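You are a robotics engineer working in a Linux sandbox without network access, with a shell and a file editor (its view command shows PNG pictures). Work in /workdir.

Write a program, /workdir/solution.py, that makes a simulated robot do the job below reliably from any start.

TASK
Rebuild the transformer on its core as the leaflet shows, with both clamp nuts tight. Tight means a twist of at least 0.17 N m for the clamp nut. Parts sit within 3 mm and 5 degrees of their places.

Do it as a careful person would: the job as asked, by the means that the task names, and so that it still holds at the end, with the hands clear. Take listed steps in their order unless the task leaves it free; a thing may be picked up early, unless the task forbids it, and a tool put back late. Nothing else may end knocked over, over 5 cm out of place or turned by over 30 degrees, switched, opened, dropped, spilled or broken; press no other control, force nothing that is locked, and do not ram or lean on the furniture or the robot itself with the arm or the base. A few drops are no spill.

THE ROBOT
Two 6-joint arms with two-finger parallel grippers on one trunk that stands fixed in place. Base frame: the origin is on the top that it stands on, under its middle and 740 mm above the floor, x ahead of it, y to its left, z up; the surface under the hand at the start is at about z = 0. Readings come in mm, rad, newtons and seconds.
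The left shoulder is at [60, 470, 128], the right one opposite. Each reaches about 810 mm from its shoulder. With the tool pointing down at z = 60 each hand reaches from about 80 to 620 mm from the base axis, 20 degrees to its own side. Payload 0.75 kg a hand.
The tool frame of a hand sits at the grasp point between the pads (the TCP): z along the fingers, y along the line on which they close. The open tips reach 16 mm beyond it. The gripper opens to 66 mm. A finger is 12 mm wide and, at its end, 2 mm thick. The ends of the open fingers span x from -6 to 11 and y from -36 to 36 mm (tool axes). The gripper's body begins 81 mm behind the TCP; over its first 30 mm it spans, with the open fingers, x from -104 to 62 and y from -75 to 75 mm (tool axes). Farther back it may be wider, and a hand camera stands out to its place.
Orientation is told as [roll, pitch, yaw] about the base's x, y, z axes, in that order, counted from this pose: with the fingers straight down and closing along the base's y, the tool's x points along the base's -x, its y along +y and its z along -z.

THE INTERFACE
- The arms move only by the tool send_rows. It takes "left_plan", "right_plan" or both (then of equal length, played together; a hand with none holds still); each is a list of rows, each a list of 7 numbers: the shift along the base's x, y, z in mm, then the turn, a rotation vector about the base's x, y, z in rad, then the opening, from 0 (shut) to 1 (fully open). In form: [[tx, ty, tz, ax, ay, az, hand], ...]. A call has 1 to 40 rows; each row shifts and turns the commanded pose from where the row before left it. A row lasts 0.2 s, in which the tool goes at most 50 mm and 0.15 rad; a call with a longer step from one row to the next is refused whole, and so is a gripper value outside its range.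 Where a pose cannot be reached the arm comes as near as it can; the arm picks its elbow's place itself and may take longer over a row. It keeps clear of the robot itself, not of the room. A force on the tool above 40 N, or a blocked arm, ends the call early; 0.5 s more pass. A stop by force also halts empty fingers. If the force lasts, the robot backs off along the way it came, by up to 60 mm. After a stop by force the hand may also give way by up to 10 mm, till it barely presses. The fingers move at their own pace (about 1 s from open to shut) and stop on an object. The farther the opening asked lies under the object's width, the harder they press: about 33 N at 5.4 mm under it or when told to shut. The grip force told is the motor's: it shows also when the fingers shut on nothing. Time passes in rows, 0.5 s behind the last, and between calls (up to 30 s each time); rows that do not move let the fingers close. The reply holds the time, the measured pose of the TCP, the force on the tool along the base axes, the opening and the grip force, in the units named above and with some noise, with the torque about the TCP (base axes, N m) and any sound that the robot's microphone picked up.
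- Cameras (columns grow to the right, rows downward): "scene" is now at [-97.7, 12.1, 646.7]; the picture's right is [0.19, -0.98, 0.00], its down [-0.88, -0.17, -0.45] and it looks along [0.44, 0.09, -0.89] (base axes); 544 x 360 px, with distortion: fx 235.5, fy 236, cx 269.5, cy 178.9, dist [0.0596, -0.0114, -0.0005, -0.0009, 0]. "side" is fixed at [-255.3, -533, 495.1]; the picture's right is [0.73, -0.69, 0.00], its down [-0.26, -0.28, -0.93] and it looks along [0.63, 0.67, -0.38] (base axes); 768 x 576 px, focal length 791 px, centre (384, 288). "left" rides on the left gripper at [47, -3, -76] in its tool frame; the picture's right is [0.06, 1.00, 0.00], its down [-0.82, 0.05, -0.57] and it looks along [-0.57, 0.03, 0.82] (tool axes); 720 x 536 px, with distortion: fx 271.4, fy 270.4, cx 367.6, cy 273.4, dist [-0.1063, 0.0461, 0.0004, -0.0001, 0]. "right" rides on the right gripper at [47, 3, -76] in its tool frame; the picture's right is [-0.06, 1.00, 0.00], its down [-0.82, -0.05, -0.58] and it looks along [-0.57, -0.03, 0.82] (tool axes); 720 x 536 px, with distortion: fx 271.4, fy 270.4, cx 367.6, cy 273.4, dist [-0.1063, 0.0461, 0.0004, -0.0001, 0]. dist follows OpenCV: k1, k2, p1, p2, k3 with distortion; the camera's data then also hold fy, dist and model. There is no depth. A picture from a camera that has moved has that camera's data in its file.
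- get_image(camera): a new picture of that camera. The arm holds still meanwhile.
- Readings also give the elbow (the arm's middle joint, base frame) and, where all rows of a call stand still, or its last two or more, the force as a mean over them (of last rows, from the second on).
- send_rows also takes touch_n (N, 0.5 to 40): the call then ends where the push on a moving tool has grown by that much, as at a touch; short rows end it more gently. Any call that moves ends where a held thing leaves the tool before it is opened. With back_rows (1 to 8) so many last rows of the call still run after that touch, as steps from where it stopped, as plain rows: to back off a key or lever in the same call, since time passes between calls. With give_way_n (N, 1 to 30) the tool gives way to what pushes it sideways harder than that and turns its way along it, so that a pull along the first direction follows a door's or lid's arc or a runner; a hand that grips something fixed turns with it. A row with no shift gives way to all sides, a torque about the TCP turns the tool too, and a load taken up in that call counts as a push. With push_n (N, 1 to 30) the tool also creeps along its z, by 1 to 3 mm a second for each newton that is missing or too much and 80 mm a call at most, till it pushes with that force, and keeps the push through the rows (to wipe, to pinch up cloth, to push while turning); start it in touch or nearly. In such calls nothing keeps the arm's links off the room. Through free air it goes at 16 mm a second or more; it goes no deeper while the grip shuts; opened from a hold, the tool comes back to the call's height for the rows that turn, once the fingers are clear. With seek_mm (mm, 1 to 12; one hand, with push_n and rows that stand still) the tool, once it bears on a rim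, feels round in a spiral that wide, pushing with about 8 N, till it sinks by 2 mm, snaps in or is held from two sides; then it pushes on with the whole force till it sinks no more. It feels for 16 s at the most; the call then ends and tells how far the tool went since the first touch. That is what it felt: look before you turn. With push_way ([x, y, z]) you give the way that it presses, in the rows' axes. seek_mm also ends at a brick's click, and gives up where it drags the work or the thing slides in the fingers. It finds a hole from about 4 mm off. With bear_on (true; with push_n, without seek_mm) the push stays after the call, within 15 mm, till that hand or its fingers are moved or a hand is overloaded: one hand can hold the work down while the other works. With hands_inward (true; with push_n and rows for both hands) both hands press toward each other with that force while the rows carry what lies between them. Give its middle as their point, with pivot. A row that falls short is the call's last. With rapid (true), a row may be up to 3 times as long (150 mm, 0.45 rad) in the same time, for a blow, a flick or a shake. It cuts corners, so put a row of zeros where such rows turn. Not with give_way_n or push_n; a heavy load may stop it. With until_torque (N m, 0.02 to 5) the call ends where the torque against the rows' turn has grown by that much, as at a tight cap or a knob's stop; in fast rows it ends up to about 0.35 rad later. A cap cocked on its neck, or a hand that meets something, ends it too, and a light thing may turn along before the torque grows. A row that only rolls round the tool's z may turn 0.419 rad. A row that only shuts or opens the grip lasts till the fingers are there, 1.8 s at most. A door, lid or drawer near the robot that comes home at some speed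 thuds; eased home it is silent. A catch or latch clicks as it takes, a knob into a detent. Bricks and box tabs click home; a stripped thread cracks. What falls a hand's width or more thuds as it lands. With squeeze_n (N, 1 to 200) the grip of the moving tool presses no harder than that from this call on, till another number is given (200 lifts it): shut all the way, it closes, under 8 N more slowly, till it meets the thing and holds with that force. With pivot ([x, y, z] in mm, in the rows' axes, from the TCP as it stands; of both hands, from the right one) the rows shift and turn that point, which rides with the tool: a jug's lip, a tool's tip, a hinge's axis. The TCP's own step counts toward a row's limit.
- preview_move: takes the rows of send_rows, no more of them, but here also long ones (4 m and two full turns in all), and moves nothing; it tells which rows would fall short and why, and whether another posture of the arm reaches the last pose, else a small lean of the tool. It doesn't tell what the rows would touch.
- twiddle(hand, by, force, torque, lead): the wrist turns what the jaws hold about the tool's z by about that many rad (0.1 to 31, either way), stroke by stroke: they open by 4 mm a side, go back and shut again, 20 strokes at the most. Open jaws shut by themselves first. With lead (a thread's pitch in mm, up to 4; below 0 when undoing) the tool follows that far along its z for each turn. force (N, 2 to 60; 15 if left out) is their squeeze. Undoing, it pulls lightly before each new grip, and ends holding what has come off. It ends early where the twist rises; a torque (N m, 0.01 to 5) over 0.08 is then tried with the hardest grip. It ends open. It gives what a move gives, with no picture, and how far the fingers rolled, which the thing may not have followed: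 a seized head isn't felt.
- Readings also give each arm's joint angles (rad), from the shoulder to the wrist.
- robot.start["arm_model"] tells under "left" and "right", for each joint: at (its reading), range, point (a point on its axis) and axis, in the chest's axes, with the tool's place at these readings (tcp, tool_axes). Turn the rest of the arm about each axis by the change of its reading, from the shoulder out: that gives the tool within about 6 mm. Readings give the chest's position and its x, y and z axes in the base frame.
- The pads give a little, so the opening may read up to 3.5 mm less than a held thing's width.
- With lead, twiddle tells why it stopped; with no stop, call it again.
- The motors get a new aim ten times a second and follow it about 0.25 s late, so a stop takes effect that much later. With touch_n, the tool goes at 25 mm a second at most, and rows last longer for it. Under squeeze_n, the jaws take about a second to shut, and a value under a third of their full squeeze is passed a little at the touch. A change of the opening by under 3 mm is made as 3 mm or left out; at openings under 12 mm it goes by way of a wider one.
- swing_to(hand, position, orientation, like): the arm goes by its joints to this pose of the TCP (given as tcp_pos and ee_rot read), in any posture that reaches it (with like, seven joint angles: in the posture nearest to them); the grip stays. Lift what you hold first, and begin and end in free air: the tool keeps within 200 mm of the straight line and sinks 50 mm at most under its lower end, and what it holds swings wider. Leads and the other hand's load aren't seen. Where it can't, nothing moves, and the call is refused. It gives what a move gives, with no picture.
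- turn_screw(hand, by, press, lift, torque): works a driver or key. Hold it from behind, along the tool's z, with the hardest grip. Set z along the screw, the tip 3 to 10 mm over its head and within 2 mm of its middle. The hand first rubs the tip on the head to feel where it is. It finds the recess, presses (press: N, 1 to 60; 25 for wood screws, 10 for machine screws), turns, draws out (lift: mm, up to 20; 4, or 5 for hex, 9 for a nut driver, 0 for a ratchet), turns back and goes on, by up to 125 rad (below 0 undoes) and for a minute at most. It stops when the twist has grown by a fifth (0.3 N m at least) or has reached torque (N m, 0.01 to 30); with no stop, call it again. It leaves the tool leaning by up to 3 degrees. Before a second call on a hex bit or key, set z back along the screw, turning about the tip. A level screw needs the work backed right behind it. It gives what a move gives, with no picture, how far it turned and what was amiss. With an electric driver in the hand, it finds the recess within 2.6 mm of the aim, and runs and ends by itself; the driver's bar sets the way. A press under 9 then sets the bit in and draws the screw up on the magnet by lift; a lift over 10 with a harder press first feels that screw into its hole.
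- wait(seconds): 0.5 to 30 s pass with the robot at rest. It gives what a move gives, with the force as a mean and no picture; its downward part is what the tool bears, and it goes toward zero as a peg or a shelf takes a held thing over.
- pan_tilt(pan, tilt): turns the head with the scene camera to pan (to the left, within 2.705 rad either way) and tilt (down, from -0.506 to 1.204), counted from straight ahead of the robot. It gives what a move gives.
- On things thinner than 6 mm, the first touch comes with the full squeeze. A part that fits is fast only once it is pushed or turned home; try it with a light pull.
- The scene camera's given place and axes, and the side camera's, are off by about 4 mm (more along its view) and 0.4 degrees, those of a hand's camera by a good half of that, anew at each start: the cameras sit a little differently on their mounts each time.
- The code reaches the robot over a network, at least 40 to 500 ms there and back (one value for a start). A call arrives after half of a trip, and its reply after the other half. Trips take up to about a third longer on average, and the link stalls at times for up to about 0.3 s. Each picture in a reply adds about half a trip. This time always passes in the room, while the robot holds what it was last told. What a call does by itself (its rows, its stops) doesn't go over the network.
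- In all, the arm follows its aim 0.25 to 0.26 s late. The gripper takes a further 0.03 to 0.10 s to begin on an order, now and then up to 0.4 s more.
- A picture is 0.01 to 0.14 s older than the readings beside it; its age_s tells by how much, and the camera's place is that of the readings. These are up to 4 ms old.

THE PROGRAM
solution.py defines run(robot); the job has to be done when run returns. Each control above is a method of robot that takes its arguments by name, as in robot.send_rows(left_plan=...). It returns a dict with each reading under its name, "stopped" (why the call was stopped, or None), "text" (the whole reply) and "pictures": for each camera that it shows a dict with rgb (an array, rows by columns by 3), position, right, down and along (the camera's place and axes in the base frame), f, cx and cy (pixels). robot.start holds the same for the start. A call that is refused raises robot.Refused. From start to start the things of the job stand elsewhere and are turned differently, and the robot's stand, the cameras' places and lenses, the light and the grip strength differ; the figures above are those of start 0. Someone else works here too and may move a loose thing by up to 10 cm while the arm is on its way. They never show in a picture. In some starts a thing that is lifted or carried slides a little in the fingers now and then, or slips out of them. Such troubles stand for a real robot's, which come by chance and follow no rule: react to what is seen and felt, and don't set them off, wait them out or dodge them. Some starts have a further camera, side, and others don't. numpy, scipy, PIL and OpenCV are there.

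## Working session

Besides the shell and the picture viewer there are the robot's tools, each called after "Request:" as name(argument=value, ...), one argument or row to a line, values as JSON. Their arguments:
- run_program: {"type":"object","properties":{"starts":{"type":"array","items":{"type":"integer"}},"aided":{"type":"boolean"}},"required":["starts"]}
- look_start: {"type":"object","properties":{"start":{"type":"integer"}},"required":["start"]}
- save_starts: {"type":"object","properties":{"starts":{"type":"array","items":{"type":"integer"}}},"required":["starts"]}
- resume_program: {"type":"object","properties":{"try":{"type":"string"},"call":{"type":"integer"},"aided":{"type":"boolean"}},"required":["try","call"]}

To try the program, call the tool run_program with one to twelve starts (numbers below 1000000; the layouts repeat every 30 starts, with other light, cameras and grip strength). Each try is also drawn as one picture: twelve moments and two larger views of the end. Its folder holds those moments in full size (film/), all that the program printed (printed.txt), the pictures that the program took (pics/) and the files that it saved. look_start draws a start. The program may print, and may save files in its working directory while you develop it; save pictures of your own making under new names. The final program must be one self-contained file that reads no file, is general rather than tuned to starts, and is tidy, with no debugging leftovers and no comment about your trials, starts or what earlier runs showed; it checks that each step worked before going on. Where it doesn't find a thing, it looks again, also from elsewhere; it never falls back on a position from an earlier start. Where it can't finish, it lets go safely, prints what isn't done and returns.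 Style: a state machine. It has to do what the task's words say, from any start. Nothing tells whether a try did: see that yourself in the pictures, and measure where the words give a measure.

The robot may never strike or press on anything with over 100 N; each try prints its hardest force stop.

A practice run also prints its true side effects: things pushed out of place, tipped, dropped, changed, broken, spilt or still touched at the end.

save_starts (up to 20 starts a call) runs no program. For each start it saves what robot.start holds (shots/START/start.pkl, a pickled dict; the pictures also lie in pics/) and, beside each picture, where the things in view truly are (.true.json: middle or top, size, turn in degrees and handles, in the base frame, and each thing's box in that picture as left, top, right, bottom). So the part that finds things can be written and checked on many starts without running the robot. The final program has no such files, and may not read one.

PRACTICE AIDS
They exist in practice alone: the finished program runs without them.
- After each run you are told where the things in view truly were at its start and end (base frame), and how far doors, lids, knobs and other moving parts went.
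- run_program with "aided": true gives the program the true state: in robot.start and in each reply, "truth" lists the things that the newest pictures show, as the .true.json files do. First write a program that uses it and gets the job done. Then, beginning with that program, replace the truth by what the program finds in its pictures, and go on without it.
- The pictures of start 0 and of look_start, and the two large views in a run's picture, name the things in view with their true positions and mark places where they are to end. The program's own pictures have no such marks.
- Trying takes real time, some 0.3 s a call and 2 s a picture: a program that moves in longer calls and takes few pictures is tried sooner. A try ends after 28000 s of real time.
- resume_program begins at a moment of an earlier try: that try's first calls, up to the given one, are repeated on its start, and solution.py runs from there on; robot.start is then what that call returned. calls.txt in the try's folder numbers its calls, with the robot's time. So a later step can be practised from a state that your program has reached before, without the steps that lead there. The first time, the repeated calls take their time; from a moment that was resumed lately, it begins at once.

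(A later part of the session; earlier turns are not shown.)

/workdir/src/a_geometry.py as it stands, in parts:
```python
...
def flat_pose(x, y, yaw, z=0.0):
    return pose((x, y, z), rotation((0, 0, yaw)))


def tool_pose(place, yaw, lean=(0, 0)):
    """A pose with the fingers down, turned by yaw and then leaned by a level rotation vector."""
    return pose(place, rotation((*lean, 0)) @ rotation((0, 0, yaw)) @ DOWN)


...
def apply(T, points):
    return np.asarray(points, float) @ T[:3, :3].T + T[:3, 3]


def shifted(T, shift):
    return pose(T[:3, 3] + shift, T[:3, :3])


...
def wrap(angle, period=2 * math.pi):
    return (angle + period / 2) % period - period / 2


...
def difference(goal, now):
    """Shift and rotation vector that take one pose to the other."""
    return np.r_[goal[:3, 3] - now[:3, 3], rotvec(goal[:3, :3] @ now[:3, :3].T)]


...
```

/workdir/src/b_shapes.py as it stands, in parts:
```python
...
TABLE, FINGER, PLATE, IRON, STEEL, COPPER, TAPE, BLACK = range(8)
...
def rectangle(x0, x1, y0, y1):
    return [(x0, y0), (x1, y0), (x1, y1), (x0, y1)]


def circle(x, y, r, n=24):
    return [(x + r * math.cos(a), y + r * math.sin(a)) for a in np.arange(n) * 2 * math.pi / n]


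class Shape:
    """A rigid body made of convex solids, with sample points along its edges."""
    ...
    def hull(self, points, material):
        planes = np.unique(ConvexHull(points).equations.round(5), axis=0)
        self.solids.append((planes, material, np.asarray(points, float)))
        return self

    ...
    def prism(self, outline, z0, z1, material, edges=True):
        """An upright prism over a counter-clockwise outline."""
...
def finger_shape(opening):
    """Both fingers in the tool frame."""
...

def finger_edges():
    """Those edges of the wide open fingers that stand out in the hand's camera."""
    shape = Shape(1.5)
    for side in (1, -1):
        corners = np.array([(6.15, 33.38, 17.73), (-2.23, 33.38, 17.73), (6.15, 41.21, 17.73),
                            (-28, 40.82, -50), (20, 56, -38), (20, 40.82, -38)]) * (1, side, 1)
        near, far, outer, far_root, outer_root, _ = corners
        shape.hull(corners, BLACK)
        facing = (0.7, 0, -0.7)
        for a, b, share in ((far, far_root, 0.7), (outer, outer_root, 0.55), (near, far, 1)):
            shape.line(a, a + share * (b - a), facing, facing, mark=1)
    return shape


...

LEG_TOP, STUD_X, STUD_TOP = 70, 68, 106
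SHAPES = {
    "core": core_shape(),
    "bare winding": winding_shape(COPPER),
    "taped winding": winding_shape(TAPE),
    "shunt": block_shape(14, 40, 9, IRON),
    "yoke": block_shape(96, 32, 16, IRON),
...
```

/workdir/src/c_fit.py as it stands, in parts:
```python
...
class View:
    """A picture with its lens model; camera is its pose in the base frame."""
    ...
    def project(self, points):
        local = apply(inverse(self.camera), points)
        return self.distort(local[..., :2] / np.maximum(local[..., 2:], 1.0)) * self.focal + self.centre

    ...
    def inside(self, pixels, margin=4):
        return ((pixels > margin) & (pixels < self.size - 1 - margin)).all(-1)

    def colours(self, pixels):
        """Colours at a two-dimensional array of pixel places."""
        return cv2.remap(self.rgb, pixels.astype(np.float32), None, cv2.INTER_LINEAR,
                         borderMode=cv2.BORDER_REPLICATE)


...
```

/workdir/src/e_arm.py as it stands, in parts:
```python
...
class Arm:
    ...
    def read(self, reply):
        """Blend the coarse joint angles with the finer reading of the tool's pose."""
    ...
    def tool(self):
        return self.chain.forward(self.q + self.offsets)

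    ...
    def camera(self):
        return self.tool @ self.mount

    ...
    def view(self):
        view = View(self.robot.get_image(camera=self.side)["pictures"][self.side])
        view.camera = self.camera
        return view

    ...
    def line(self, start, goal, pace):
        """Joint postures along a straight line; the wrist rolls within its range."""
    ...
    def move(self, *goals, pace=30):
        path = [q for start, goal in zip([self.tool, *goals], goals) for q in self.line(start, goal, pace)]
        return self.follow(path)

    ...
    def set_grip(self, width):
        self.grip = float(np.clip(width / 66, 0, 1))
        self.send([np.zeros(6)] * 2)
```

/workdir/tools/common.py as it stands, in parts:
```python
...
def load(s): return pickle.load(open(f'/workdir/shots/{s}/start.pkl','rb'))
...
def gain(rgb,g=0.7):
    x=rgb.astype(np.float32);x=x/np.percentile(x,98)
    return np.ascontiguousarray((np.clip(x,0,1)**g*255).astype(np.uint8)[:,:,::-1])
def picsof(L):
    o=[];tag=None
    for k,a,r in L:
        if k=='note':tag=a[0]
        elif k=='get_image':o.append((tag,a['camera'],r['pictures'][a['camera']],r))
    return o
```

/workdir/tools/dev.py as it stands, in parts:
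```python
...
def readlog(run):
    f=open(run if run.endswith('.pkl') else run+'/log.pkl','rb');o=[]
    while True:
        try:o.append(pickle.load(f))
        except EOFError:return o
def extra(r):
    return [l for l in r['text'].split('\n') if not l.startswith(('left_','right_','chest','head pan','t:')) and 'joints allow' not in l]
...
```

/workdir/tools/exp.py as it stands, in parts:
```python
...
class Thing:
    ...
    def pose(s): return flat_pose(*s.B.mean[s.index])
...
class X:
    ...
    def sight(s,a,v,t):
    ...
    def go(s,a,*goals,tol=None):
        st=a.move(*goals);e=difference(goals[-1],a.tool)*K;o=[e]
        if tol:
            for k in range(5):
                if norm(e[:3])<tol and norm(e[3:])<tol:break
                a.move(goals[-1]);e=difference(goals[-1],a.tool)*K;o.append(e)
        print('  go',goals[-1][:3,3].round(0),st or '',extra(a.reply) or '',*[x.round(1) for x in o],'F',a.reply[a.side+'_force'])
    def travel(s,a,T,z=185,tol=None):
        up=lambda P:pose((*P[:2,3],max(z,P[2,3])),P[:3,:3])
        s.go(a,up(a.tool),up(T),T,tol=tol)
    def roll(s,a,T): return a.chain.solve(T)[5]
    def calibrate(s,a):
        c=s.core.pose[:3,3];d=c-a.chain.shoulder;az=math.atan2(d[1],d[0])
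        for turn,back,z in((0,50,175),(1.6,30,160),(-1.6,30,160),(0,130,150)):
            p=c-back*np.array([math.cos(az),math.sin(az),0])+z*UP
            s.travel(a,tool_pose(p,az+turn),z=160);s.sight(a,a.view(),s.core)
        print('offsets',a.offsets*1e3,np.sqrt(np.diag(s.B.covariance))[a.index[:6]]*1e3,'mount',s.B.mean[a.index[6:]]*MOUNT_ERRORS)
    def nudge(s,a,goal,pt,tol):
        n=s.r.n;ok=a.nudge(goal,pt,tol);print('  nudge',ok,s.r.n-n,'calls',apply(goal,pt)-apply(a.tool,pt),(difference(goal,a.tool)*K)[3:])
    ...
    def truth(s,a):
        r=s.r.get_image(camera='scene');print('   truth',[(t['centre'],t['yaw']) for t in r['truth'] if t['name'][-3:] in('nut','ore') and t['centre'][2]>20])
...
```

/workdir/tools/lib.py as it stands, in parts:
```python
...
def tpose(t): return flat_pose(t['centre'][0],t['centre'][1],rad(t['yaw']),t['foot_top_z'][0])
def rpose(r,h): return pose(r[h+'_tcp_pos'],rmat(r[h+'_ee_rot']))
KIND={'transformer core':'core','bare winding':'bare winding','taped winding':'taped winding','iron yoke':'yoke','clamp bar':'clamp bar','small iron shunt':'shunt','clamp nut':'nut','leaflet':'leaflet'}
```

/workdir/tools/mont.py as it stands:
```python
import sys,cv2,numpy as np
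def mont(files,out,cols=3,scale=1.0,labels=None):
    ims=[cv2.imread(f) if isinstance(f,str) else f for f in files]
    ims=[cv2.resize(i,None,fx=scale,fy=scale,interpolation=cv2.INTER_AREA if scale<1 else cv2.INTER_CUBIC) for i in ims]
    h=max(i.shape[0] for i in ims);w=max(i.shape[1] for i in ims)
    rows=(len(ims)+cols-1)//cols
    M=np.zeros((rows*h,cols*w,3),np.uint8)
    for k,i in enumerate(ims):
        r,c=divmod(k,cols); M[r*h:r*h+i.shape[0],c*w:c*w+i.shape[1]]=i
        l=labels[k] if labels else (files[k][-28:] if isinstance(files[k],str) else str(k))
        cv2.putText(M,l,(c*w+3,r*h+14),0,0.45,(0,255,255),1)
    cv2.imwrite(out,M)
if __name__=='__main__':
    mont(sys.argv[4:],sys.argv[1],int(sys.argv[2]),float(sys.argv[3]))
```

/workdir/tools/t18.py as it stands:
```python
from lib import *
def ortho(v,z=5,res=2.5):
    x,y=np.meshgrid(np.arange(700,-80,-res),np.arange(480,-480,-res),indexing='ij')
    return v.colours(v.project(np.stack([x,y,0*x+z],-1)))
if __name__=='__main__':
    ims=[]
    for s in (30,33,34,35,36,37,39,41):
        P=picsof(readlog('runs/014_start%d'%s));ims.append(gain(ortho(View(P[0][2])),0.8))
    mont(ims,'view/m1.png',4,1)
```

View /workdir/view/m1.png

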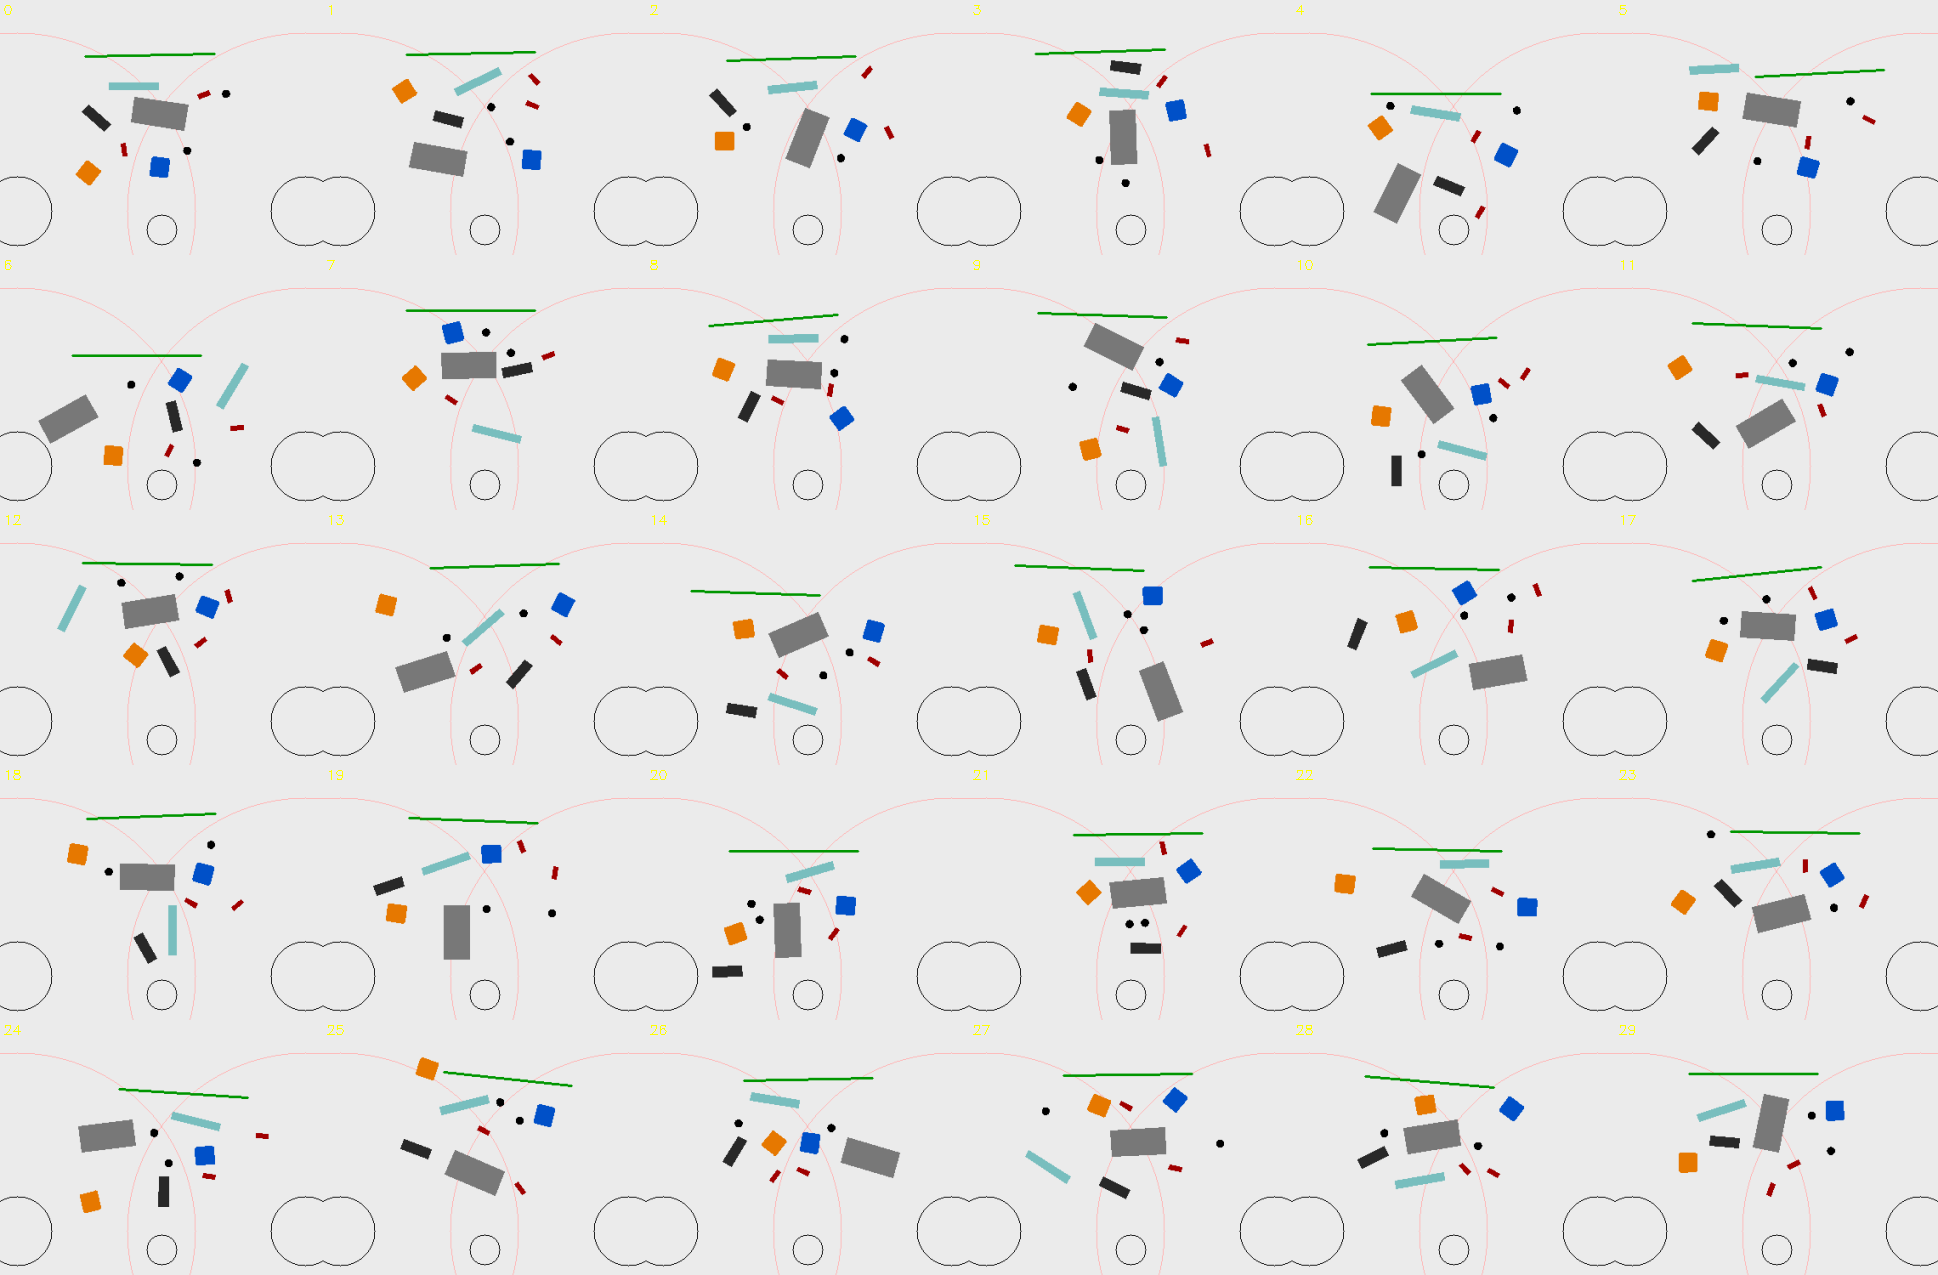

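```bash
cd /workdir && cat > solution.py <<'EOF'
import sys; sys.path.insert(0,'/workdir/tools')
from exp import *
def run(robot):
    x=X(robot);a=x.arms['left'];b=x.arms['right']
    b.move(tool_pose((280,-450,230),0))
    x.calibrate(a);t=x.core
    G=min([tool_pose((0,0,17.7+28),y) for y in(0,np.pi)],key=lambda g:abs(x.roll(a,t.pose@g)))
    x.travel(a,shifted(t.pose@G,70*UP));L=x.sight(a,a.view(),t)
    x.go(a,shifted(L@G,35*UP));x.go(a,shifted(L@G,10*UP));x.nudge(a,L@G,(0,0,12),0.6)
    a.set_grip(0);print('closed',a.opening,a.reply['left_finger_force'],extra(a.reply))
    def tr(tag):
        r=x.r.get_image(camera='scene');print(tag,[(t['centre'],t['yaw'],t['tilt']) for t in r['truth'] if 'core' in t['name']],a.tool[:3,3],a.reply['left_force'],a.opening)
    tr('gripped');T=a.tool
    x.go(a,shifted(T,(-30,0,0)),);tr('dragged')
    x.go(a,shifted(T,(-30,0,15)));tr('lifted')
    x.go(a,shifted(T,(-30,0,25)));tr('lifted')
    x.go(a,shifted(T,(-80,30,25)));tr('carried')
    x.go(a,shifted(T,(-80,30,8)));tr('down')
    x.go(a,shifted(T,(-80,30,0)));tr('down')
    a.set_grip(66);tr('open');x.go(a,shifted(a.tool,130*UP));tr('end')
EOF
python - <<'EOF'
import sys; sys.path.insert(0,'/workdir/tools')
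from lib import *
for s in range(30):
    c=[t for t in truth(s) if 'core' in t['name']][0];T=tpose(c)
    d=lambda p:[int(norm((apply(T,p)-(60,y,0))[:2])) for y in(470,-470)]
    print(s,c['centre'][:2],c['yaw'],'centre',d((0,0,0)),'studs',d((68,0,0)),d((-68,0,0)),'worst',max(min(d((68,0,0))),min(d((-68,0,0)))))
EOF
```

```text
0 [378.0, 6.0] -99.0 centre [562, 572] studs [613, 511] [515, 634] worst 515
1 [229.0, 151.0] -100.0 centre [361, 643] studs [416, 575] [310, 711] worst 416
2 [299.0, 0.0] -21.0 centre [527, 527] studs [579, 538] [478, 524] worst 538
3 [301.0, 23.0] -178.0 centre [507, 548] studs [481, 520] [541, 583] worst 541
4 [119.0, 184.0] 154.0 centre [292, 656] studs [256, 683] [337, 635] worst 337
5 [391.0, 15.0] 81.0 centre [562, 587] studs [516, 649] [612, 526] worst 526
6 [214.0, 305.0] -61.0 centre [225, 790] studs [292, 739] [160, 843] worst 292
7 [388.0, 51.0] 91.0 centre [532, 615] studs [479, 673] [587, 559] worst 559
8 [360.0, 44.0] -93.0 centre [521, 595] studs [576, 535] [469, 656] worst 535
9 [450.0, 55.0] -116.0 centre [569, 654] studs [597, 587] [549, 720] worst 587
10 [294.0, 84.0] 37.0 centre [451, 601] studs [449, 661] [463, 543] worst 463
11 [199.0, 36.0] 120.0 centre [455, 524] studs [389, 574] [522, 479] worst 479
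12 [417.0, 37.0] -81.0 centre [561, 620] studs [620, 573] [503, 670] worst 573
13 [221.0, 193.0] -72.0 centre [320, 682] studs [387, 625] [254, 741] worst 387
14 [341.0, 29.0] -67.0 centre [522, 572] studs [590, 533] [455, 616] worst 533
15 [156.0, -99.0] 21.0 centre [577, 383] studs [567, 426] [594, 348] worst 426
16 [220.0, -145.0] 100.0 centre [635, 362] studs [567, 419] [703, 309] worst 419
17 [371.0, 28.0] -94.0 centre [540, 587] studs [594, 528] [489, 647] worst 528
18 [383.0, 47.0] -91.0 centre [532, 609] studs [587, 552] [480, 668] worst 552
19 [202.0, 91.0] 0.0 centre [404, 578] studs [433, 599] [386, 565] worst 433
20 [210.0, 66.0] 2.0 centre [430, 556] studs [456, 580] [414, 539] worst 456
21 [332.0, -25.0] -84.0 centre [564, 521] studs [628, 469] [502, 577] worst 502
22 [313.0, 40.0] -120.0 centre [498, 569] studs [535, 501] [469, 637] worst 501
23 [264.0, -16.0] 104.0 centre [527, 497] studs [459, 552] [594, 446] worst 459
24 [371.0, 177.0] 97.0 centre [427, 717] studs [377, 775] [481, 661] worst 481
25 [250.0, 31.0] -113.0 centre [478, 535] studs [527, 467] [434, 603] worst 467
26 [300.0, -206.0] 74.0 centre [717, 356] studs [663, 418] [773, 297] worst 418
27 [351.0, -26.0] -87.0 centre [575, 530] studs [636, 477] [515, 587] worst 515
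28 [367.0, 69.0] -81.0 centre [505, 620] studs [565, 568] [446, 674] worst 565
29 [413.0, 17.0] -11.0 centre [574, 601] studs [627, 633] [524, 576] worst 627
```

Request:
run_program(
  starts=[19],
  aided=true,
)

```text
start 19: the program ran to its end; ended at 46 s after 34 calls; force stops 1, the hardest at 40 N; side effects: none; picture: runs/015_start19/film.png
truly, at the start (base frame, mm): transformer core middle [202.0, 91.0, 53.0], turned 0.0 degrees; bare winding middle [265.0, 287.0, 10.0], turned 83.0 degrees; taped winding middle [459.0, -23.0, 10.0], turned -88.0 degrees; iron yoke middle [354.0, 312.0, 8.0], turned 109.0 degrees; clamp bar middle [428.0, 126.0, 5.0], turned -71.0 degrees; small iron shunt middle [483.0, -121.0, 5.0], turned 112.0 degrees; small iron shunt middle [397.0, -231.0, 5.0], turned -96.0 degrees; clamp nut middle [279.0, -7.0, 7.0], turned -27.0 degrees; clamp nut middle [266.0, -221.0, 7.0], turned 46.0 degrees; leaflet middle [664.0, 33.0, 133.0], turned -92.0 degrees
truly, at the end (base frame, mm): transformer core middle [139.0, 124.0, 53.0], turned 2.0 degrees; bare winding middle [265.0, 287.0, 10.0], turned 83.0 degrees; taped winding middle [459.0, -23.0, 10.0], turned -88.0 degrees; iron yoke middle [354.0, 312.0, 8.0], turned 109.0 degrees; clamp bar middle [428.0, 126.0, 5.0], turned -71.0 degrees; small iron shunt middle [483.0, -121.0, 5.0], turned 112.0 degrees; small iron shunt middle [397.0, -231.0, 5.0], turned -96.0 degrees; clamp nut middle [279.0, -7.0, 7.0], turned -27.0 degrees; clamp nut middle [266.0, -221.0, 7.0], turned 46.0 degrees
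sight core score 0.77 n 791 chi 3.6 innov [ 1.73 -0.6   0.89 -0.23 -0.16  0.09] resid [ 0.59 -0.57  0.47 -0.12 -0.08  0.06]
offsets [  0.21  -3.77   4.03  23.52 -23.11  -3.11] [12.63  5.64  7.1   1.7   3.19  7.71] mount [ 0.   -2.09 -3.11 -0.03 -0.1   0.09]
  go [203.  89. 116.]   [ 0.6  0.4 -1.1  0.2  0.3 -0.2] F [0.2, -0.9, 2.2]
5 sight core score 0.79 n 583 chi 2.6 innov [-0.74 -0.24 -0.31 -0.02 -0.08  0.03] resid [-0.31 -0.05 -0.14 -0.01 -0.01  0.02]
  go [202.  89.  81.]   [ 0.4  0.4 -0.  -0.2 -0.3  0.3] F [0.0, -1.2, 4.5]
  go [202.  89.  56.]   [-0.2 -0.4 -0.1  0.3  0.2 -0.2] F [0.5, -0.8, 2.7]
  nudge True 3 calls [-0.52  0.18 -0.9 ] [-0.14  0.01 -0.21]
closed 31.8 28.7 []
gripped [([202.0, 92.0, 53.0], 0.0, 0)] [202.5   89.76  44.79] [-2.5, 5.7, -0.3] 31.8
  go [172.  90.  45.]   [-21.7  -3.   -0.   -0.    1.1  -1.7] F [11.2, -7.2, -5.3]
dragged [([195.0, 95.0, 53.0], 1.0, 0)] [194.16  92.8   44.8 ] [11.2, -7.2, -5.3] 32.0
  go [172.  90.  60.]   [15.2 -3.3 12.8 -2.1 -1.7  0.4] F [1.7, -7.3, -22.2]
lifted [([159.0, 94.0, 55.0], 0.0, 2)] [157.27  93.02  46.95] [1.7, -7.3, -22.2] 31.8
  go [172.  90.  70.]   [-0.1 -7.8 19.4 -2.9 -0.8 -0. ] F [5.3, -14.2, -32.2]
lifted [([174.0, 99.0, 59.0], 0.0, 3)] [172.6   97.53  50.36] [5.3, -14.2, -32.2] 31.8
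  go [122. 120.  70.] stopped in row 2 (left hand): the force on the tool passed its limit at 40 N (the readings are from after the stop); the commanded pose is now the measured one ['stops so far: 1, the hardest at 40 N', 'stopped in row 2 (left hand): the force on the tool passed its limit at 40 N (the readings are from after the stop); the commanded pose is now the measured one'] [-40.7  14.6  23.3  -3.8  -0.7  -1.9] F [-5.7, 15.2, 3.3]
carried [([166.0, 107.0, 55.0], 2.0, 2)] [163.25 105.16  46.49] [-5.7, 15.2, 3.3] 32.2
  go [122. 120.  53.]  ['stops so far: 1, the hardest at 40 N'] [-23.    1.5   7.9  -0.8   0.7  -1.5] F [8.8, -8.8, -9.8]
down [([150.0, 120.0, 53.0], 2.0, 0)] [145.54 118.23  44.87] [8.8, -8.8, -9.8] 32.2
  go [122. 120.  45.]  ['stops so far: 1, the hardest at 40 N'] [-11.4  -2.8  -0.2   0.    0.2  -1.8] F [9.3, -5.8, -7.6]
down [([139.0, 124.0, 53.0], 2.0, 0)] [133.9  122.56  44.99] [9.3, -5.8, -7.6] 32.0
open [([139.0, 124.0, 53.0], 2.0, 0)] [116.64 119.02  48.34] [0.7, -7.5, -2.3] 65.9
  go [117. 119. 178.]  ['stops so far: 1, the hardest at 40 N'] [-0.4 -0.1  2.  -0.5  0.4 -0.1] F [0.5, -1.1, -4.9]
end [([139.0, 124.0, 53.0], 2.0, 0)] [117.07 119.1  176.34] [0.5, -1.1, -4.9] 65.9
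```

```bash
cd /workdir && cat > tools/t20.py <<'EOF'
from lib import *
from t18 import ortho
ims=[]
for s in (30,33,36,39):
    P=picsof(readlog('runs/014_start%d'%s));v=View(P[0][2])
    x,y=np.meshgrid(np.arange(900,-80,-2.5),np.arange(480,-480,-2.5),indexing='ij')
    o=v.colours(v.project(np.stack([x,y,0*x],-1)))
    L=np.log(o+8)@CHANNELS.T
    b,r=L[...,0],L[...,1]
    bg=cv2.medianBlur(np.uint8(np.clip(b*40,0,255)),71)/40.
    r0=np.median(r[150:340,60:320])
    print(s,np.median(o[150:340,60:320],axis=(0,1)),r0)
    g=lambda a,k:cv2.cvtColor(np.uint8(np.clip(128+a*k,0,255)),cv2.COLOR_GRAY2BGR)
    ims+=[gain(o,0.8),g(b-bg,200),g(r-r0,500)]
mont(ims,'view/m1.png',6,0.85)
EOF
python tools/t20.py
```

```text
30 [175.22198 159.77496 126.96866] 0.31075477600097656
33 [172.87692 161.69647 136.88907] 0.22534918785095215
36 [181.169   157.33498 130.47852] 0.31897926330566406
39 [165.0706   148.32791  124.265396] 0.2747018337249756
```

View /workdir/view/m1.png

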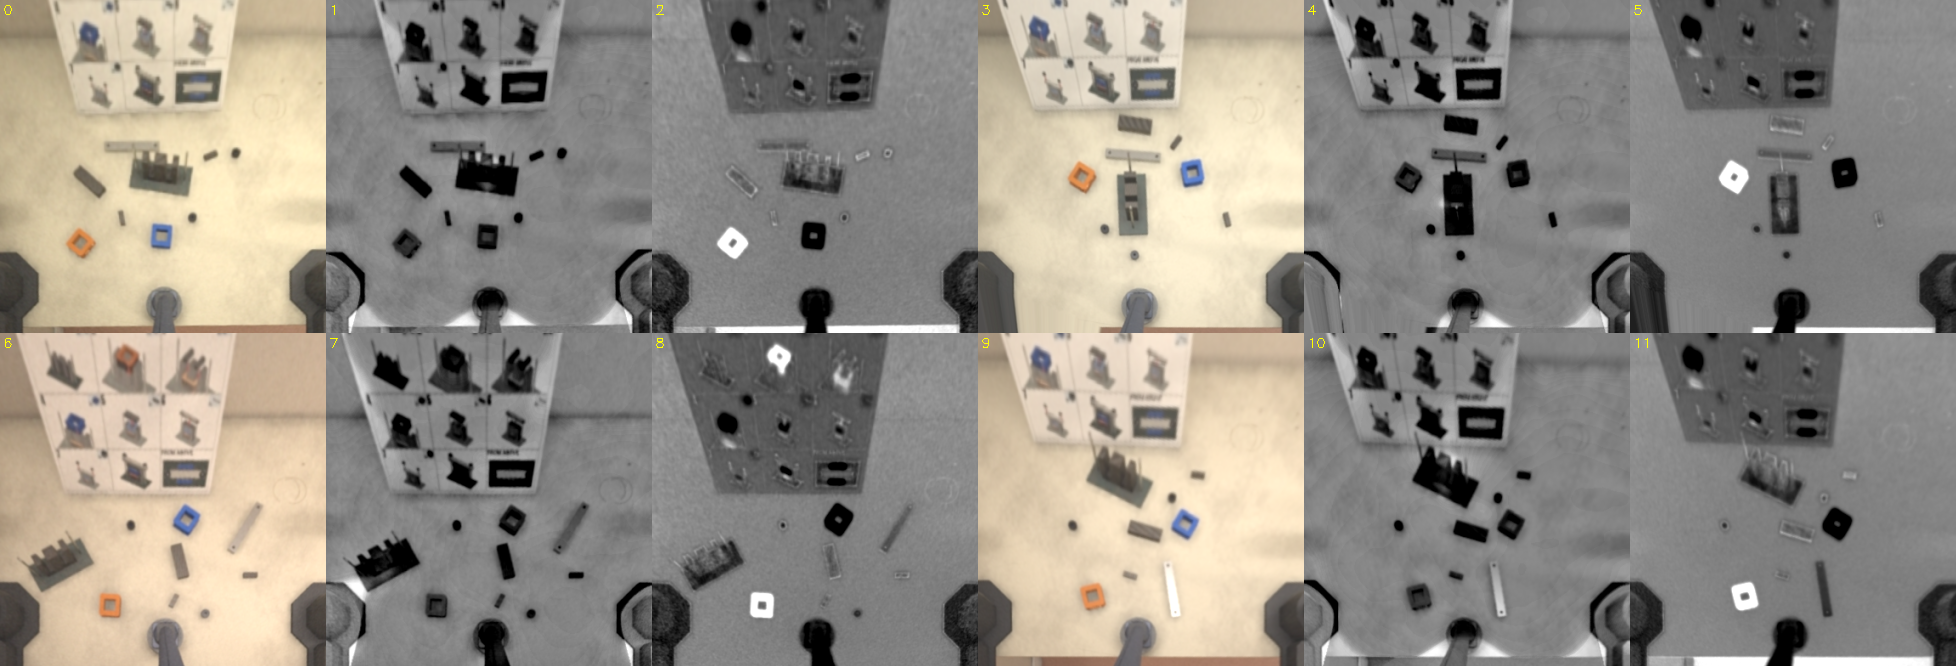

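```bash
cd /workdir && cat > tools/t21.py <<'EOF'
from lib import *
import itertools
def box(im,v,T,x,y,z,col,sc,o):
    C=np.array(list(itertools.product(x,y,z)),float);p=(v.project(apply(T,C))-o+0.5)*sc
    for i in range(8):
        for j in range(i):
            if (C[i]!=C[j]).sum()==1:cv2.line(im,tuple(map(int,p[i])),tuple(map(int,p[j])),col,1,cv2.LINE_AA)
ims=[]
for s in range(40):
    st=load(s)
    if 'side' not in st['pictures']:continue
    v=View(st['pictures']['side'])
    for h in('left','right'):
        T=rpose(st,h);c=v.project(apply(T,(0,0,-80)));d=norm(T[:3,3]-v.camera[:3,3]);r=int(150*v.focal[0]/d)
        o=np.int32(c-r)
        if (o<0).any() or (o+2*r>v.size).any():continue
        sc=420/(2*r);im=cv2.resize(gain(v.rgb,0.45)[o[1]:o[1]+2*r,o[0]:o[0]+2*r],None,fx=sc,fy=sc,interpolation=cv2.INTER_CUBIC)
        box(im,v,T,(-104,62),(-75,75),(-111,-81),(0,255,0),sc,o);box(im,v,T,(-32,32),(-75,75),(-111,-81),(0,0,255),sc,o)
        ims.append((math.atan2(v.camera[1,2],v.camera[0,2]),im))
ims.sort(key=lambda a:a[0]);print(len(ims),[round(a,1) for a,_ in ims])
mont([ims[int(k)][1] for k in np.linspace(0,len(ims)-1,6)],'view/m1.png',3,1)
EOF
python tools/t21.py
```

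```text
32 [0.7, 0.7, 0.7, 0.7, 0.8, 0.8, 0.8, 0.8, 0.8, 0.8, 0.8, 0.8, 0.8, 1.0, 1.0, 1.0, 1.0, 1.0, 1.0, 1.3, 1.3, 1.3, 1.3, 1.4, 1.4, 1.4, 1.8, 1.8, 1.9, 1.9, 2.1, 2.1]
```

View /workdir/view/m1.png

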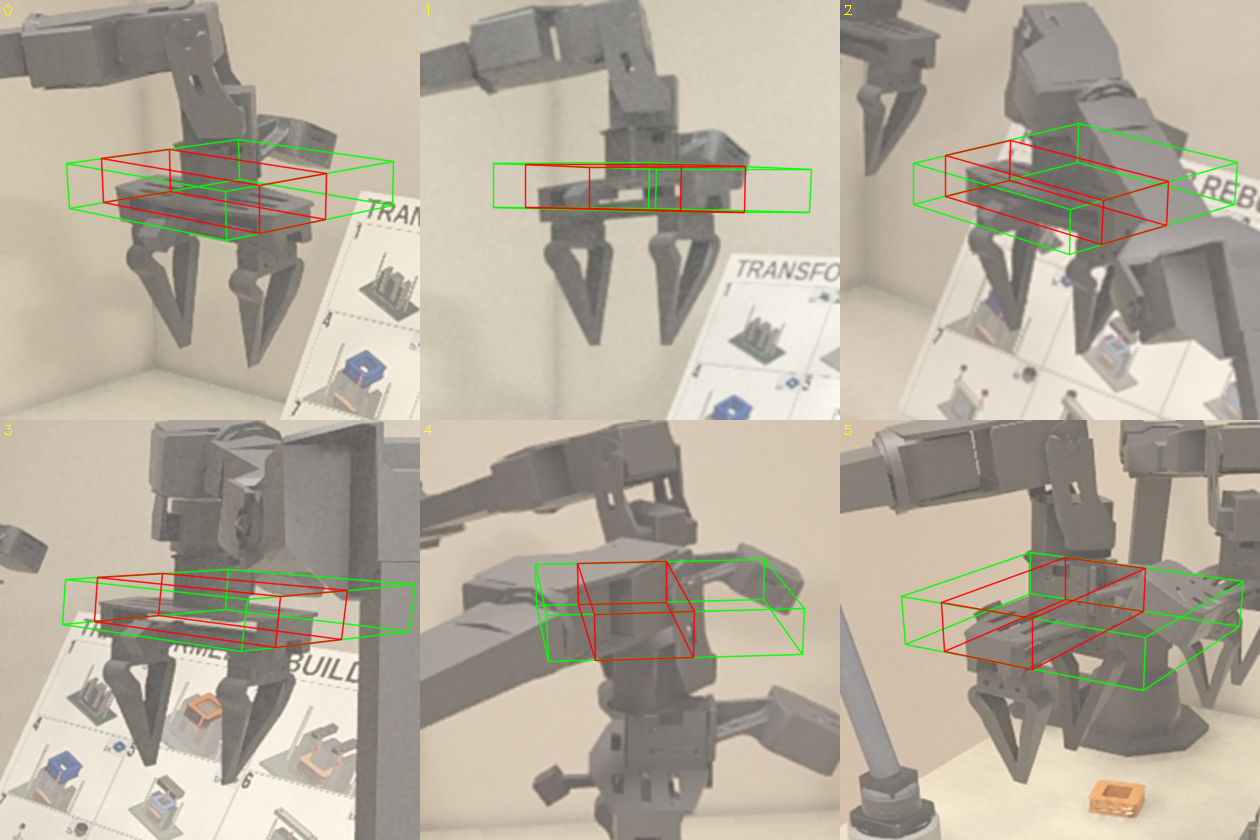

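```bash
cd /workdir && python - <<'EOF'
import re
s=open('src/b_shapes.py').read()
s=s.replace('''def finger_edges():''','''def hand_shape(opening):
    """The fingers, their rail, the wrist and the brackets of the cameras."""
    shape = finger_shape(opening)
    for outline, z0, z1 in ((rectangle(-34, 34, -72, 72), -115, -75), (rectangle(-42, 36, -36, 36), -225, -110),
                            (rectangle(30, 64, -18, 18), -100, -64), (rectangle(-106, -30, -26, 26), -150, -96)):
        shape.prism(outline, z0, z1, FINGER, edges=False)
    return shape


def finger_edges():''')
s=s.replace('''LEG_TOP, STUD_X''','''def leaflet_shape():
    """The leaflet on its stand; the origin is in the middle of its lower edge, x points behind it."""
    return Shape().hull([(x, y, z) for x, z in ((0, 0), (135, 265), (192, 0)) for y in (-210, 210)], STEEL)


def stand_shape(shoulders):
    """The feet of the arms and the head's pole."""
    shape = Shape().prism(circle(0, 0, 54, 12), 0, 110, FINGER, edges=False)
    shape.hull([(*p, z) for x, z in ((0, 110), (-55, 420)) for p in circle(x, 0, 26, 8)], FINGER)
    for x, y, _ in shoulders:
        shape.prism(circle(x, y, 122, 12), 0, 25, FINGER, edges=False)
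        shape.prism(circle(x, y, 85, 12), 25, 140, FINGER, edges=False)
    return shape


LEG_TOP, STUD_X''')
open('src/b_shapes.py','w').write(s)
EOF
cat > src/c_zfind.py <<'EOF'
# ---------------------------------------------------------------- finding things on the table

CELL = 2.5
GRID = np.stack(np.meshgrid(np.arange(-30, 720, CELL), np.arange(-480, 480, CELL)), -1)
HEIGHTS = {"core": 6, "bare winding": 19, "taped winding": 19, "yoke": 16, "clamp bar": 10, "shunt": 9, "nut": 14}


def fill_hull(image, points):
    cv2.fillConvexPoly(image, cv2.convexHull(np.int32(np.rint(points * 16))), 1, shift=4)


class Survey:
    """What a view shows of the table, redrawn from straight above at any height."""

    def __init__(self, view, bodies):
        self.view, self.bodies = view, list(bodies)
        self.layers = {}
        logs, seen = self.layer(0), self.seen(0)
        self.table = np.median(logs[seen], axis=0) if seen.any() else np.zeros(2)
        level = np.uint8(np.clip(np.where(seen, logs[..., 0], self.table[0]) * 40, 0, 255))
        self.brightness = cv2.GaussianBlur(cv2.medianBlur(level, 61) / 40, (0, 0), 3)

    def pixels(self, z):
        return self.view.project(np.dstack([GRID, np.full(GRID.shape[:2], z)]))

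    def layer(self, z):
        if z not in self.layers:
            pixels = self.pixels(z)
            self.layers[z] = np.log(self.view.colours(pixels) + 8) @ CHANNELS.T, self.view.inside(pixels)
        return self.layers[z][0]

    def seen(self, z):
        """Where the layer at this height is in the picture and not hidden by a known body."""
        eye = self.view.camera[:3, 3]
        hidden = np.zeros(GRID.shape[:2], np.uint8)
        for shape, T in self.bodies:
            for _, _, corners in shape.solids:
                sight = apply(T, corners) - eye
                shadow = eye + sight * (z - eye[2]) / np.minimum(sight[:, 2:], -10)
                fill_hull(hidden, (shadow[:, :2] - GRID[0, 0]) / CELL)
        return self.layers[z][1] & (cv2.dilate(hidden, np.ones((5, 5))) == 0)

    def evidence(self, kind):
        """How much each cell looks like the footprint of this kind: it must do so at its foot and at its top."""
        maps = []
        for z in (0, HEIGHTS[kind]):
            logs = self.layer(z)
            darker, redder = self.brightness - logs[..., 0], logs[..., 1] - self.table[1]
            unlike = {"bare winding": redder - 0.15, "taped winding": -redder - 0.3,
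                      "clamp bar": np.minimum(np.hypot(darker, 1.5 * redder), 0.3),
                      "core": np.minimum(darker, 0.45) - 0.15}.get(kind, darker)
            maps.append(np.maximum(unlike, 0) * self.seen(z))
        return np.minimum(*maps).astype(np.float32)

    def match(self, kind):
        """For each cell, the best correlation with the footprint over all turns, and that turn."""
        evidence = self.evidence(kind)
        half = int(norm(SHAPES[kind].corners()[:, :2], axis=1).max() / CELL) + 6
        yaws = np.linspace(0, math.pi, 1 if kind == "nut" else max(16, half), endpoint=False)
        scores = []
        for yaw in yaws:
            fine = np.zeros((4 * (2 * half + 1),) * 2, np.float32)
            for _, _, corners in SHAPES[kind].solids:
                fill_hull(fine, (apply(flat_pose(0, 0, yaw), corners)[:, :2] / CELL + half) * 4 + 1.5)
            footprint = cv2.resize(fine, None, fx=0.25, fy=0.25, interpolation=cv2.INTER_AREA)
            window = np.float32(cv2.GaussianBlur(footprint, (0, 0), 2) > 0.03)
            window /= window.sum()
            footprint = cv2.GaussianBlur(footprint, (0, 0), 0.8)
            footprint -= (footprint * window).sum()
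            product, mean, square = (cv2.filter2D(image, -1, kernel, borderType=cv2.BORDER_CONSTANT)
                                     for image, kernel in ((evidence, footprint * window), (evidence, window),
                                                           (evidence ** 2, window)))
            scores.append(product / np.sqrt((footprint ** 2 * window).sum() * (abs(square - mean ** 2) + 0.03 ** 2)))
        return np.max(scores, 0), yaws[np.argmax(scores, 0)]

    def find(self, kinds):
        """Places (kind, x, y, yaw, score) for the listed kinds: the large ones first, each hiding its cells."""
        found = []
        for group in (("bare winding", "taped winding"), ("core",), ("yoke", "clamp bar"), ("shunt", "nut")):
            wanted = [kind for kind in kinds if kind in group]
            matches = {kind: self.match(kind) for kind in set(wanted)}
            while wanted:
                kind = max(wanted, key=lambda k: matches[k][0].max())
                wanted.remove(kind)
                score, yaw = matches[kind]
                cell = np.unravel_index(score.argmax(), score.shape)
                if score[cell] < 0.6:
                    continue
                found.append((kind, *GRID[cell], yaw[cell], score[cell]))
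                T = flat_pose(*found[-1][1:4])
                self.bodies.append((SHAPES[kind], T))
                size = abs(SHAPES[kind].corners()[:, :2]).max(0) + 12
                taken = (abs((GRID - T[:2, 3]) @ T[:2, :2]) < size).all(-1)
                for score, _ in matches.values():
                    score[taken] = 0
        return found


def find_leaflet(view):
    """The leaflet's pose: along its edges the paper is less red than what lies round it."""
    redness = np.log(view.rgb + 8) @ CHANNELS[1]
    paper = np.clip(np.median(redness) - redness, -0.05, 0.12)
    edge = [(y, 0, 0, 1) for y in np.linspace(-195, 195, 20)]
    edge += [(side * 210, h, -side, 0) for side in (1, -1) for h in np.linspace(20, 170, 10)]
    edge = np.array(edge)
    best = np.array([520.0, 0, 0])
    for step, counts in ((16, (15, 20, 4)), (6, (3, 3, 3)), (3, (2, 2, 2))):
        axes = [np.arange(-n, n + 1) * s for n, s in zip(counts, (step, step, step / 200))]
        places = best + np.stack(np.meshgrid(*axes), -1).reshape(-1, 3)
        turn, scores = np.exp(1j * places[:, 2:]), 0
        for inward in (1, -1):
            y, h = (edge[:, :2] + inward * (step + 3) * edge[:, 2:]).T
            level = (0.454 * h + 1j * y) * turn + places[:, :1] + 1j * places[:, 1:2]
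            pixels = view.project(np.dstack([level.real, level.imag, 0.891 * h + 0 * level.real]))
            u, r = np.clip(np.rint(pixels), 0, view.size - 1).astype(int).transpose(2, 0, 1)
            scores = scores + inward * paper[r, u].mean(1)
        best = places[scores.argmax()]
    return flat_pose(*best)


EOF
cat > tools/t22.py <<'EOF'
from lib import *
import time
np.set_printoptions(suppress=True,linewidth=200,precision=2)
ALL=['core','bare winding','taped winding','yoke','clamp bar','shunt','shunt','nut','nut']
STAND=stand_shape([(60,470,128),(60,-470,128)])
def check(found,tr):
    o=[]
    for k,x,y,a,sc in found:
        t=min((t for t in tr if KIND[t['name']]==k),key=lambda t:norm(np.array(t['centre'][:2])-(x,y)))
        d=norm(np.array(t['centre'][:2])-(x,y));e=0 if k=='nut' else np.degrees(wrap(a-rad(t['yaw']),np.pi/(2 if 'wind' in k else 1)))
        o.append('%s %.2f %d/%d%s'%(k[:3],sc,d,e,'!!!' if d>14 or abs(e)>15 else ''))
    return ' | '.join(o)
if __name__=='__main__':
  for s in range(30,42):
    P=picsof(readlog('runs/014_start%d'%s));v=View(P[0][2]);tr=truth(s%30);t0=time.time()
    L=find_leaflet(v);l=[t for t in tr if t['name']=='leaflet'][0];lt=flat_pose(*l['centre'][:2],rad(l['yaw']+90))@pose((-96,0,0));t1=time.time()
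    f=Survey(v,[(STAND,np.eye(4)),(leaflet_shape(),L)]).find(ALL)
    print(s,'%.1f %.1f'%(t1-t0,time.time()-t1),(difference(L,lt)*[1,1,1,1,1,57])[[0,1,5]].round(),len(f),check(f,tr))
EOF
python tools/t22.py
```

```text
30 0.2 3.6 [-1.  4.  0.] 8 bar 0.92 2/-2 | tap 0.88 1/-2 | cor 0.72 3/0 | yok 0.98 4/0 | shu 0.97 5/1 | shu 0.96 1/0 | nut 0.93 2/0 | nut 0.90 1/0
31 0.1 3.5 [ 6. -1.  0.] 9 bar 0.88 3/-2 | tap 0.85 4/4 | cor 0.66 1/0 | yok 0.98 1/1 | cla 0.90 1/2 | shu 0.97 4/0 | shu 0.97 3/0 | nut 0.96 3/0 | nut 0.92 3/0
32 0.1 3.6 [10. -5.  1.] 9 bar 0.87 3/4 | tap 0.86 7/1 | cor 0.71 4/0 | yok 0.97 4/-1 | cla 0.92 4/-1 | shu 0.98 4/-1 | shu 0.97 4/-4 | nut 0.96 5/0 | nut 0.95 5/0
33 0.2 3.7 [-2.  3. -1.] 9 bar 0.86 5/-2 | tap 0.81 4/-2 | cor 0.64 5/1 | yok 0.95 4/1 | cla 0.77 7/0 | nut 0.97 6/0 | shu 0.97 6/2 | nut 0.97 7/0 | shu 0.96 7/-2
34 0.1 3.7 [ 2.  4. -1.] 9 bar 0.92 1/-1 | tap 0.87 4/1 | cor 0.70 1/1 | yok 0.96 3/1 | cla 0.91 2/0 | shu 0.97 3/-1 | nut 0.93 4/0 | nut 0.92 1/0 | shu 0.64 166/52!!!
35 0.1 3.7 [11. -2. -1.] 9 tap 0.86 10/2 | bar 0.81 9/0 | cor 0.63 8/-1 | yok 0.98 8/1 | cla 0.93 7/1 | shu 0.96 7/-5 | shu 0.96 8/-3 | nut 0.96 9/0 | nut 0.92 9/0
36 0.1 3.7 [ 5. -4.  0.] 9 bar 0.93 4/2 | tap 0.82 6/0 | cor 0.64 5/0 | yok 0.96 4/0 | cla 0.87 5/-2 | nut 0.98 4/0 | shu 0.96 5/0 | nut 0.93 5/0 | shu 0.74 11/-16!!!
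37 0.1 3.7 [14. -2.  2.] 9 bar 0.90 8/-3 | tap 0.84 11/4 | cor 0.62 7/1 | yok 0.96 6/2 | cla 0.89 4/0 | shu 0.98 4/-1 | shu 0.96 10/1 | nut 0.93 10/0 | nut 0.92 10/0
38 0.1 3.7 [ 7. -3. -0.] 9 tap 0.84 6/2 | bar 0.82 5/3 | cor 0.67 4/0 | yok 0.97 5/-1 | cla 0.85 6/0 | shu 0.97 4/-2 | shu 0.96 4/4 | nut 0.94 5/0 | nut 0.92 4/0
39 0.1 3.8 [19.  8.  1.] 9 bar 0.94 11/3 | tap 0.80 10/1 | cor 0.70 14/0!!! | yok 0.96 9/2 | cla 0.87 9/0 | shu 0.95 9/-4 | shu 0.95 10/-7 | nut 0.94 15/0!!! | nut 0.91 12/0
40 0.1 3.7 [ 8. -5.  1.] 9 bar 0.86 9/-3 | tap 0.81 10/-2 | cor 0.78 7/-1 | yok 0.95 9/0 | cla 0.90 9/0 | nut 0.98 9/0 | shu 0.97 8/0 | nut 0.96 8/0 | shu 0.96 7/-4
41 0.1 3.6 [ 2.  1. -0.] 9 bar 0.88 2/-2 | tap 0.87 4/1 | cor 0.70 3/0 | yok 0.96 1/1 | cla 0.93 3/0 | shu 0.97 0/0 | shu 0.96 0/3 | nut 0.93 3/0 | nut 0.92 2/0
```

```bash
cd /workdir && cat > tools/t23.py <<'EOF'
from t22 import *
ims=[]
for s,k,c in ((30,'clamp bar',(460,70)),(34,'shunt',(80,-80)),(36,'shunt',(110,-30)),(33,'core',(330,20))):
    P=picsof(readlog('runs/014_start%d'%s));v=View(P[0][2]);L=find_leaflet(v)
    S=Survey(v,[(STAND,np.eye(4)),(leaflet_shape(),L)])
    if k!='core':S.find(['core'])
    i,j=int((c[1]+480)/CELL),int((c[0]+30)/CELL);sl=np.s_[i-55:i+55,max(j-55,0):j+55]
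    ims+=[gain(v.colours(S.pixels(0)))[sl],cv2.cvtColor(np.uint8(np.clip(S.evidence(k)*600,0,255)),cv2.COLOR_GRAY2BGR)[sl]]
mont(ims,'view/m1.png',4,2.5)
EOF
python tools/t23.py
```

```text
(no output)
```

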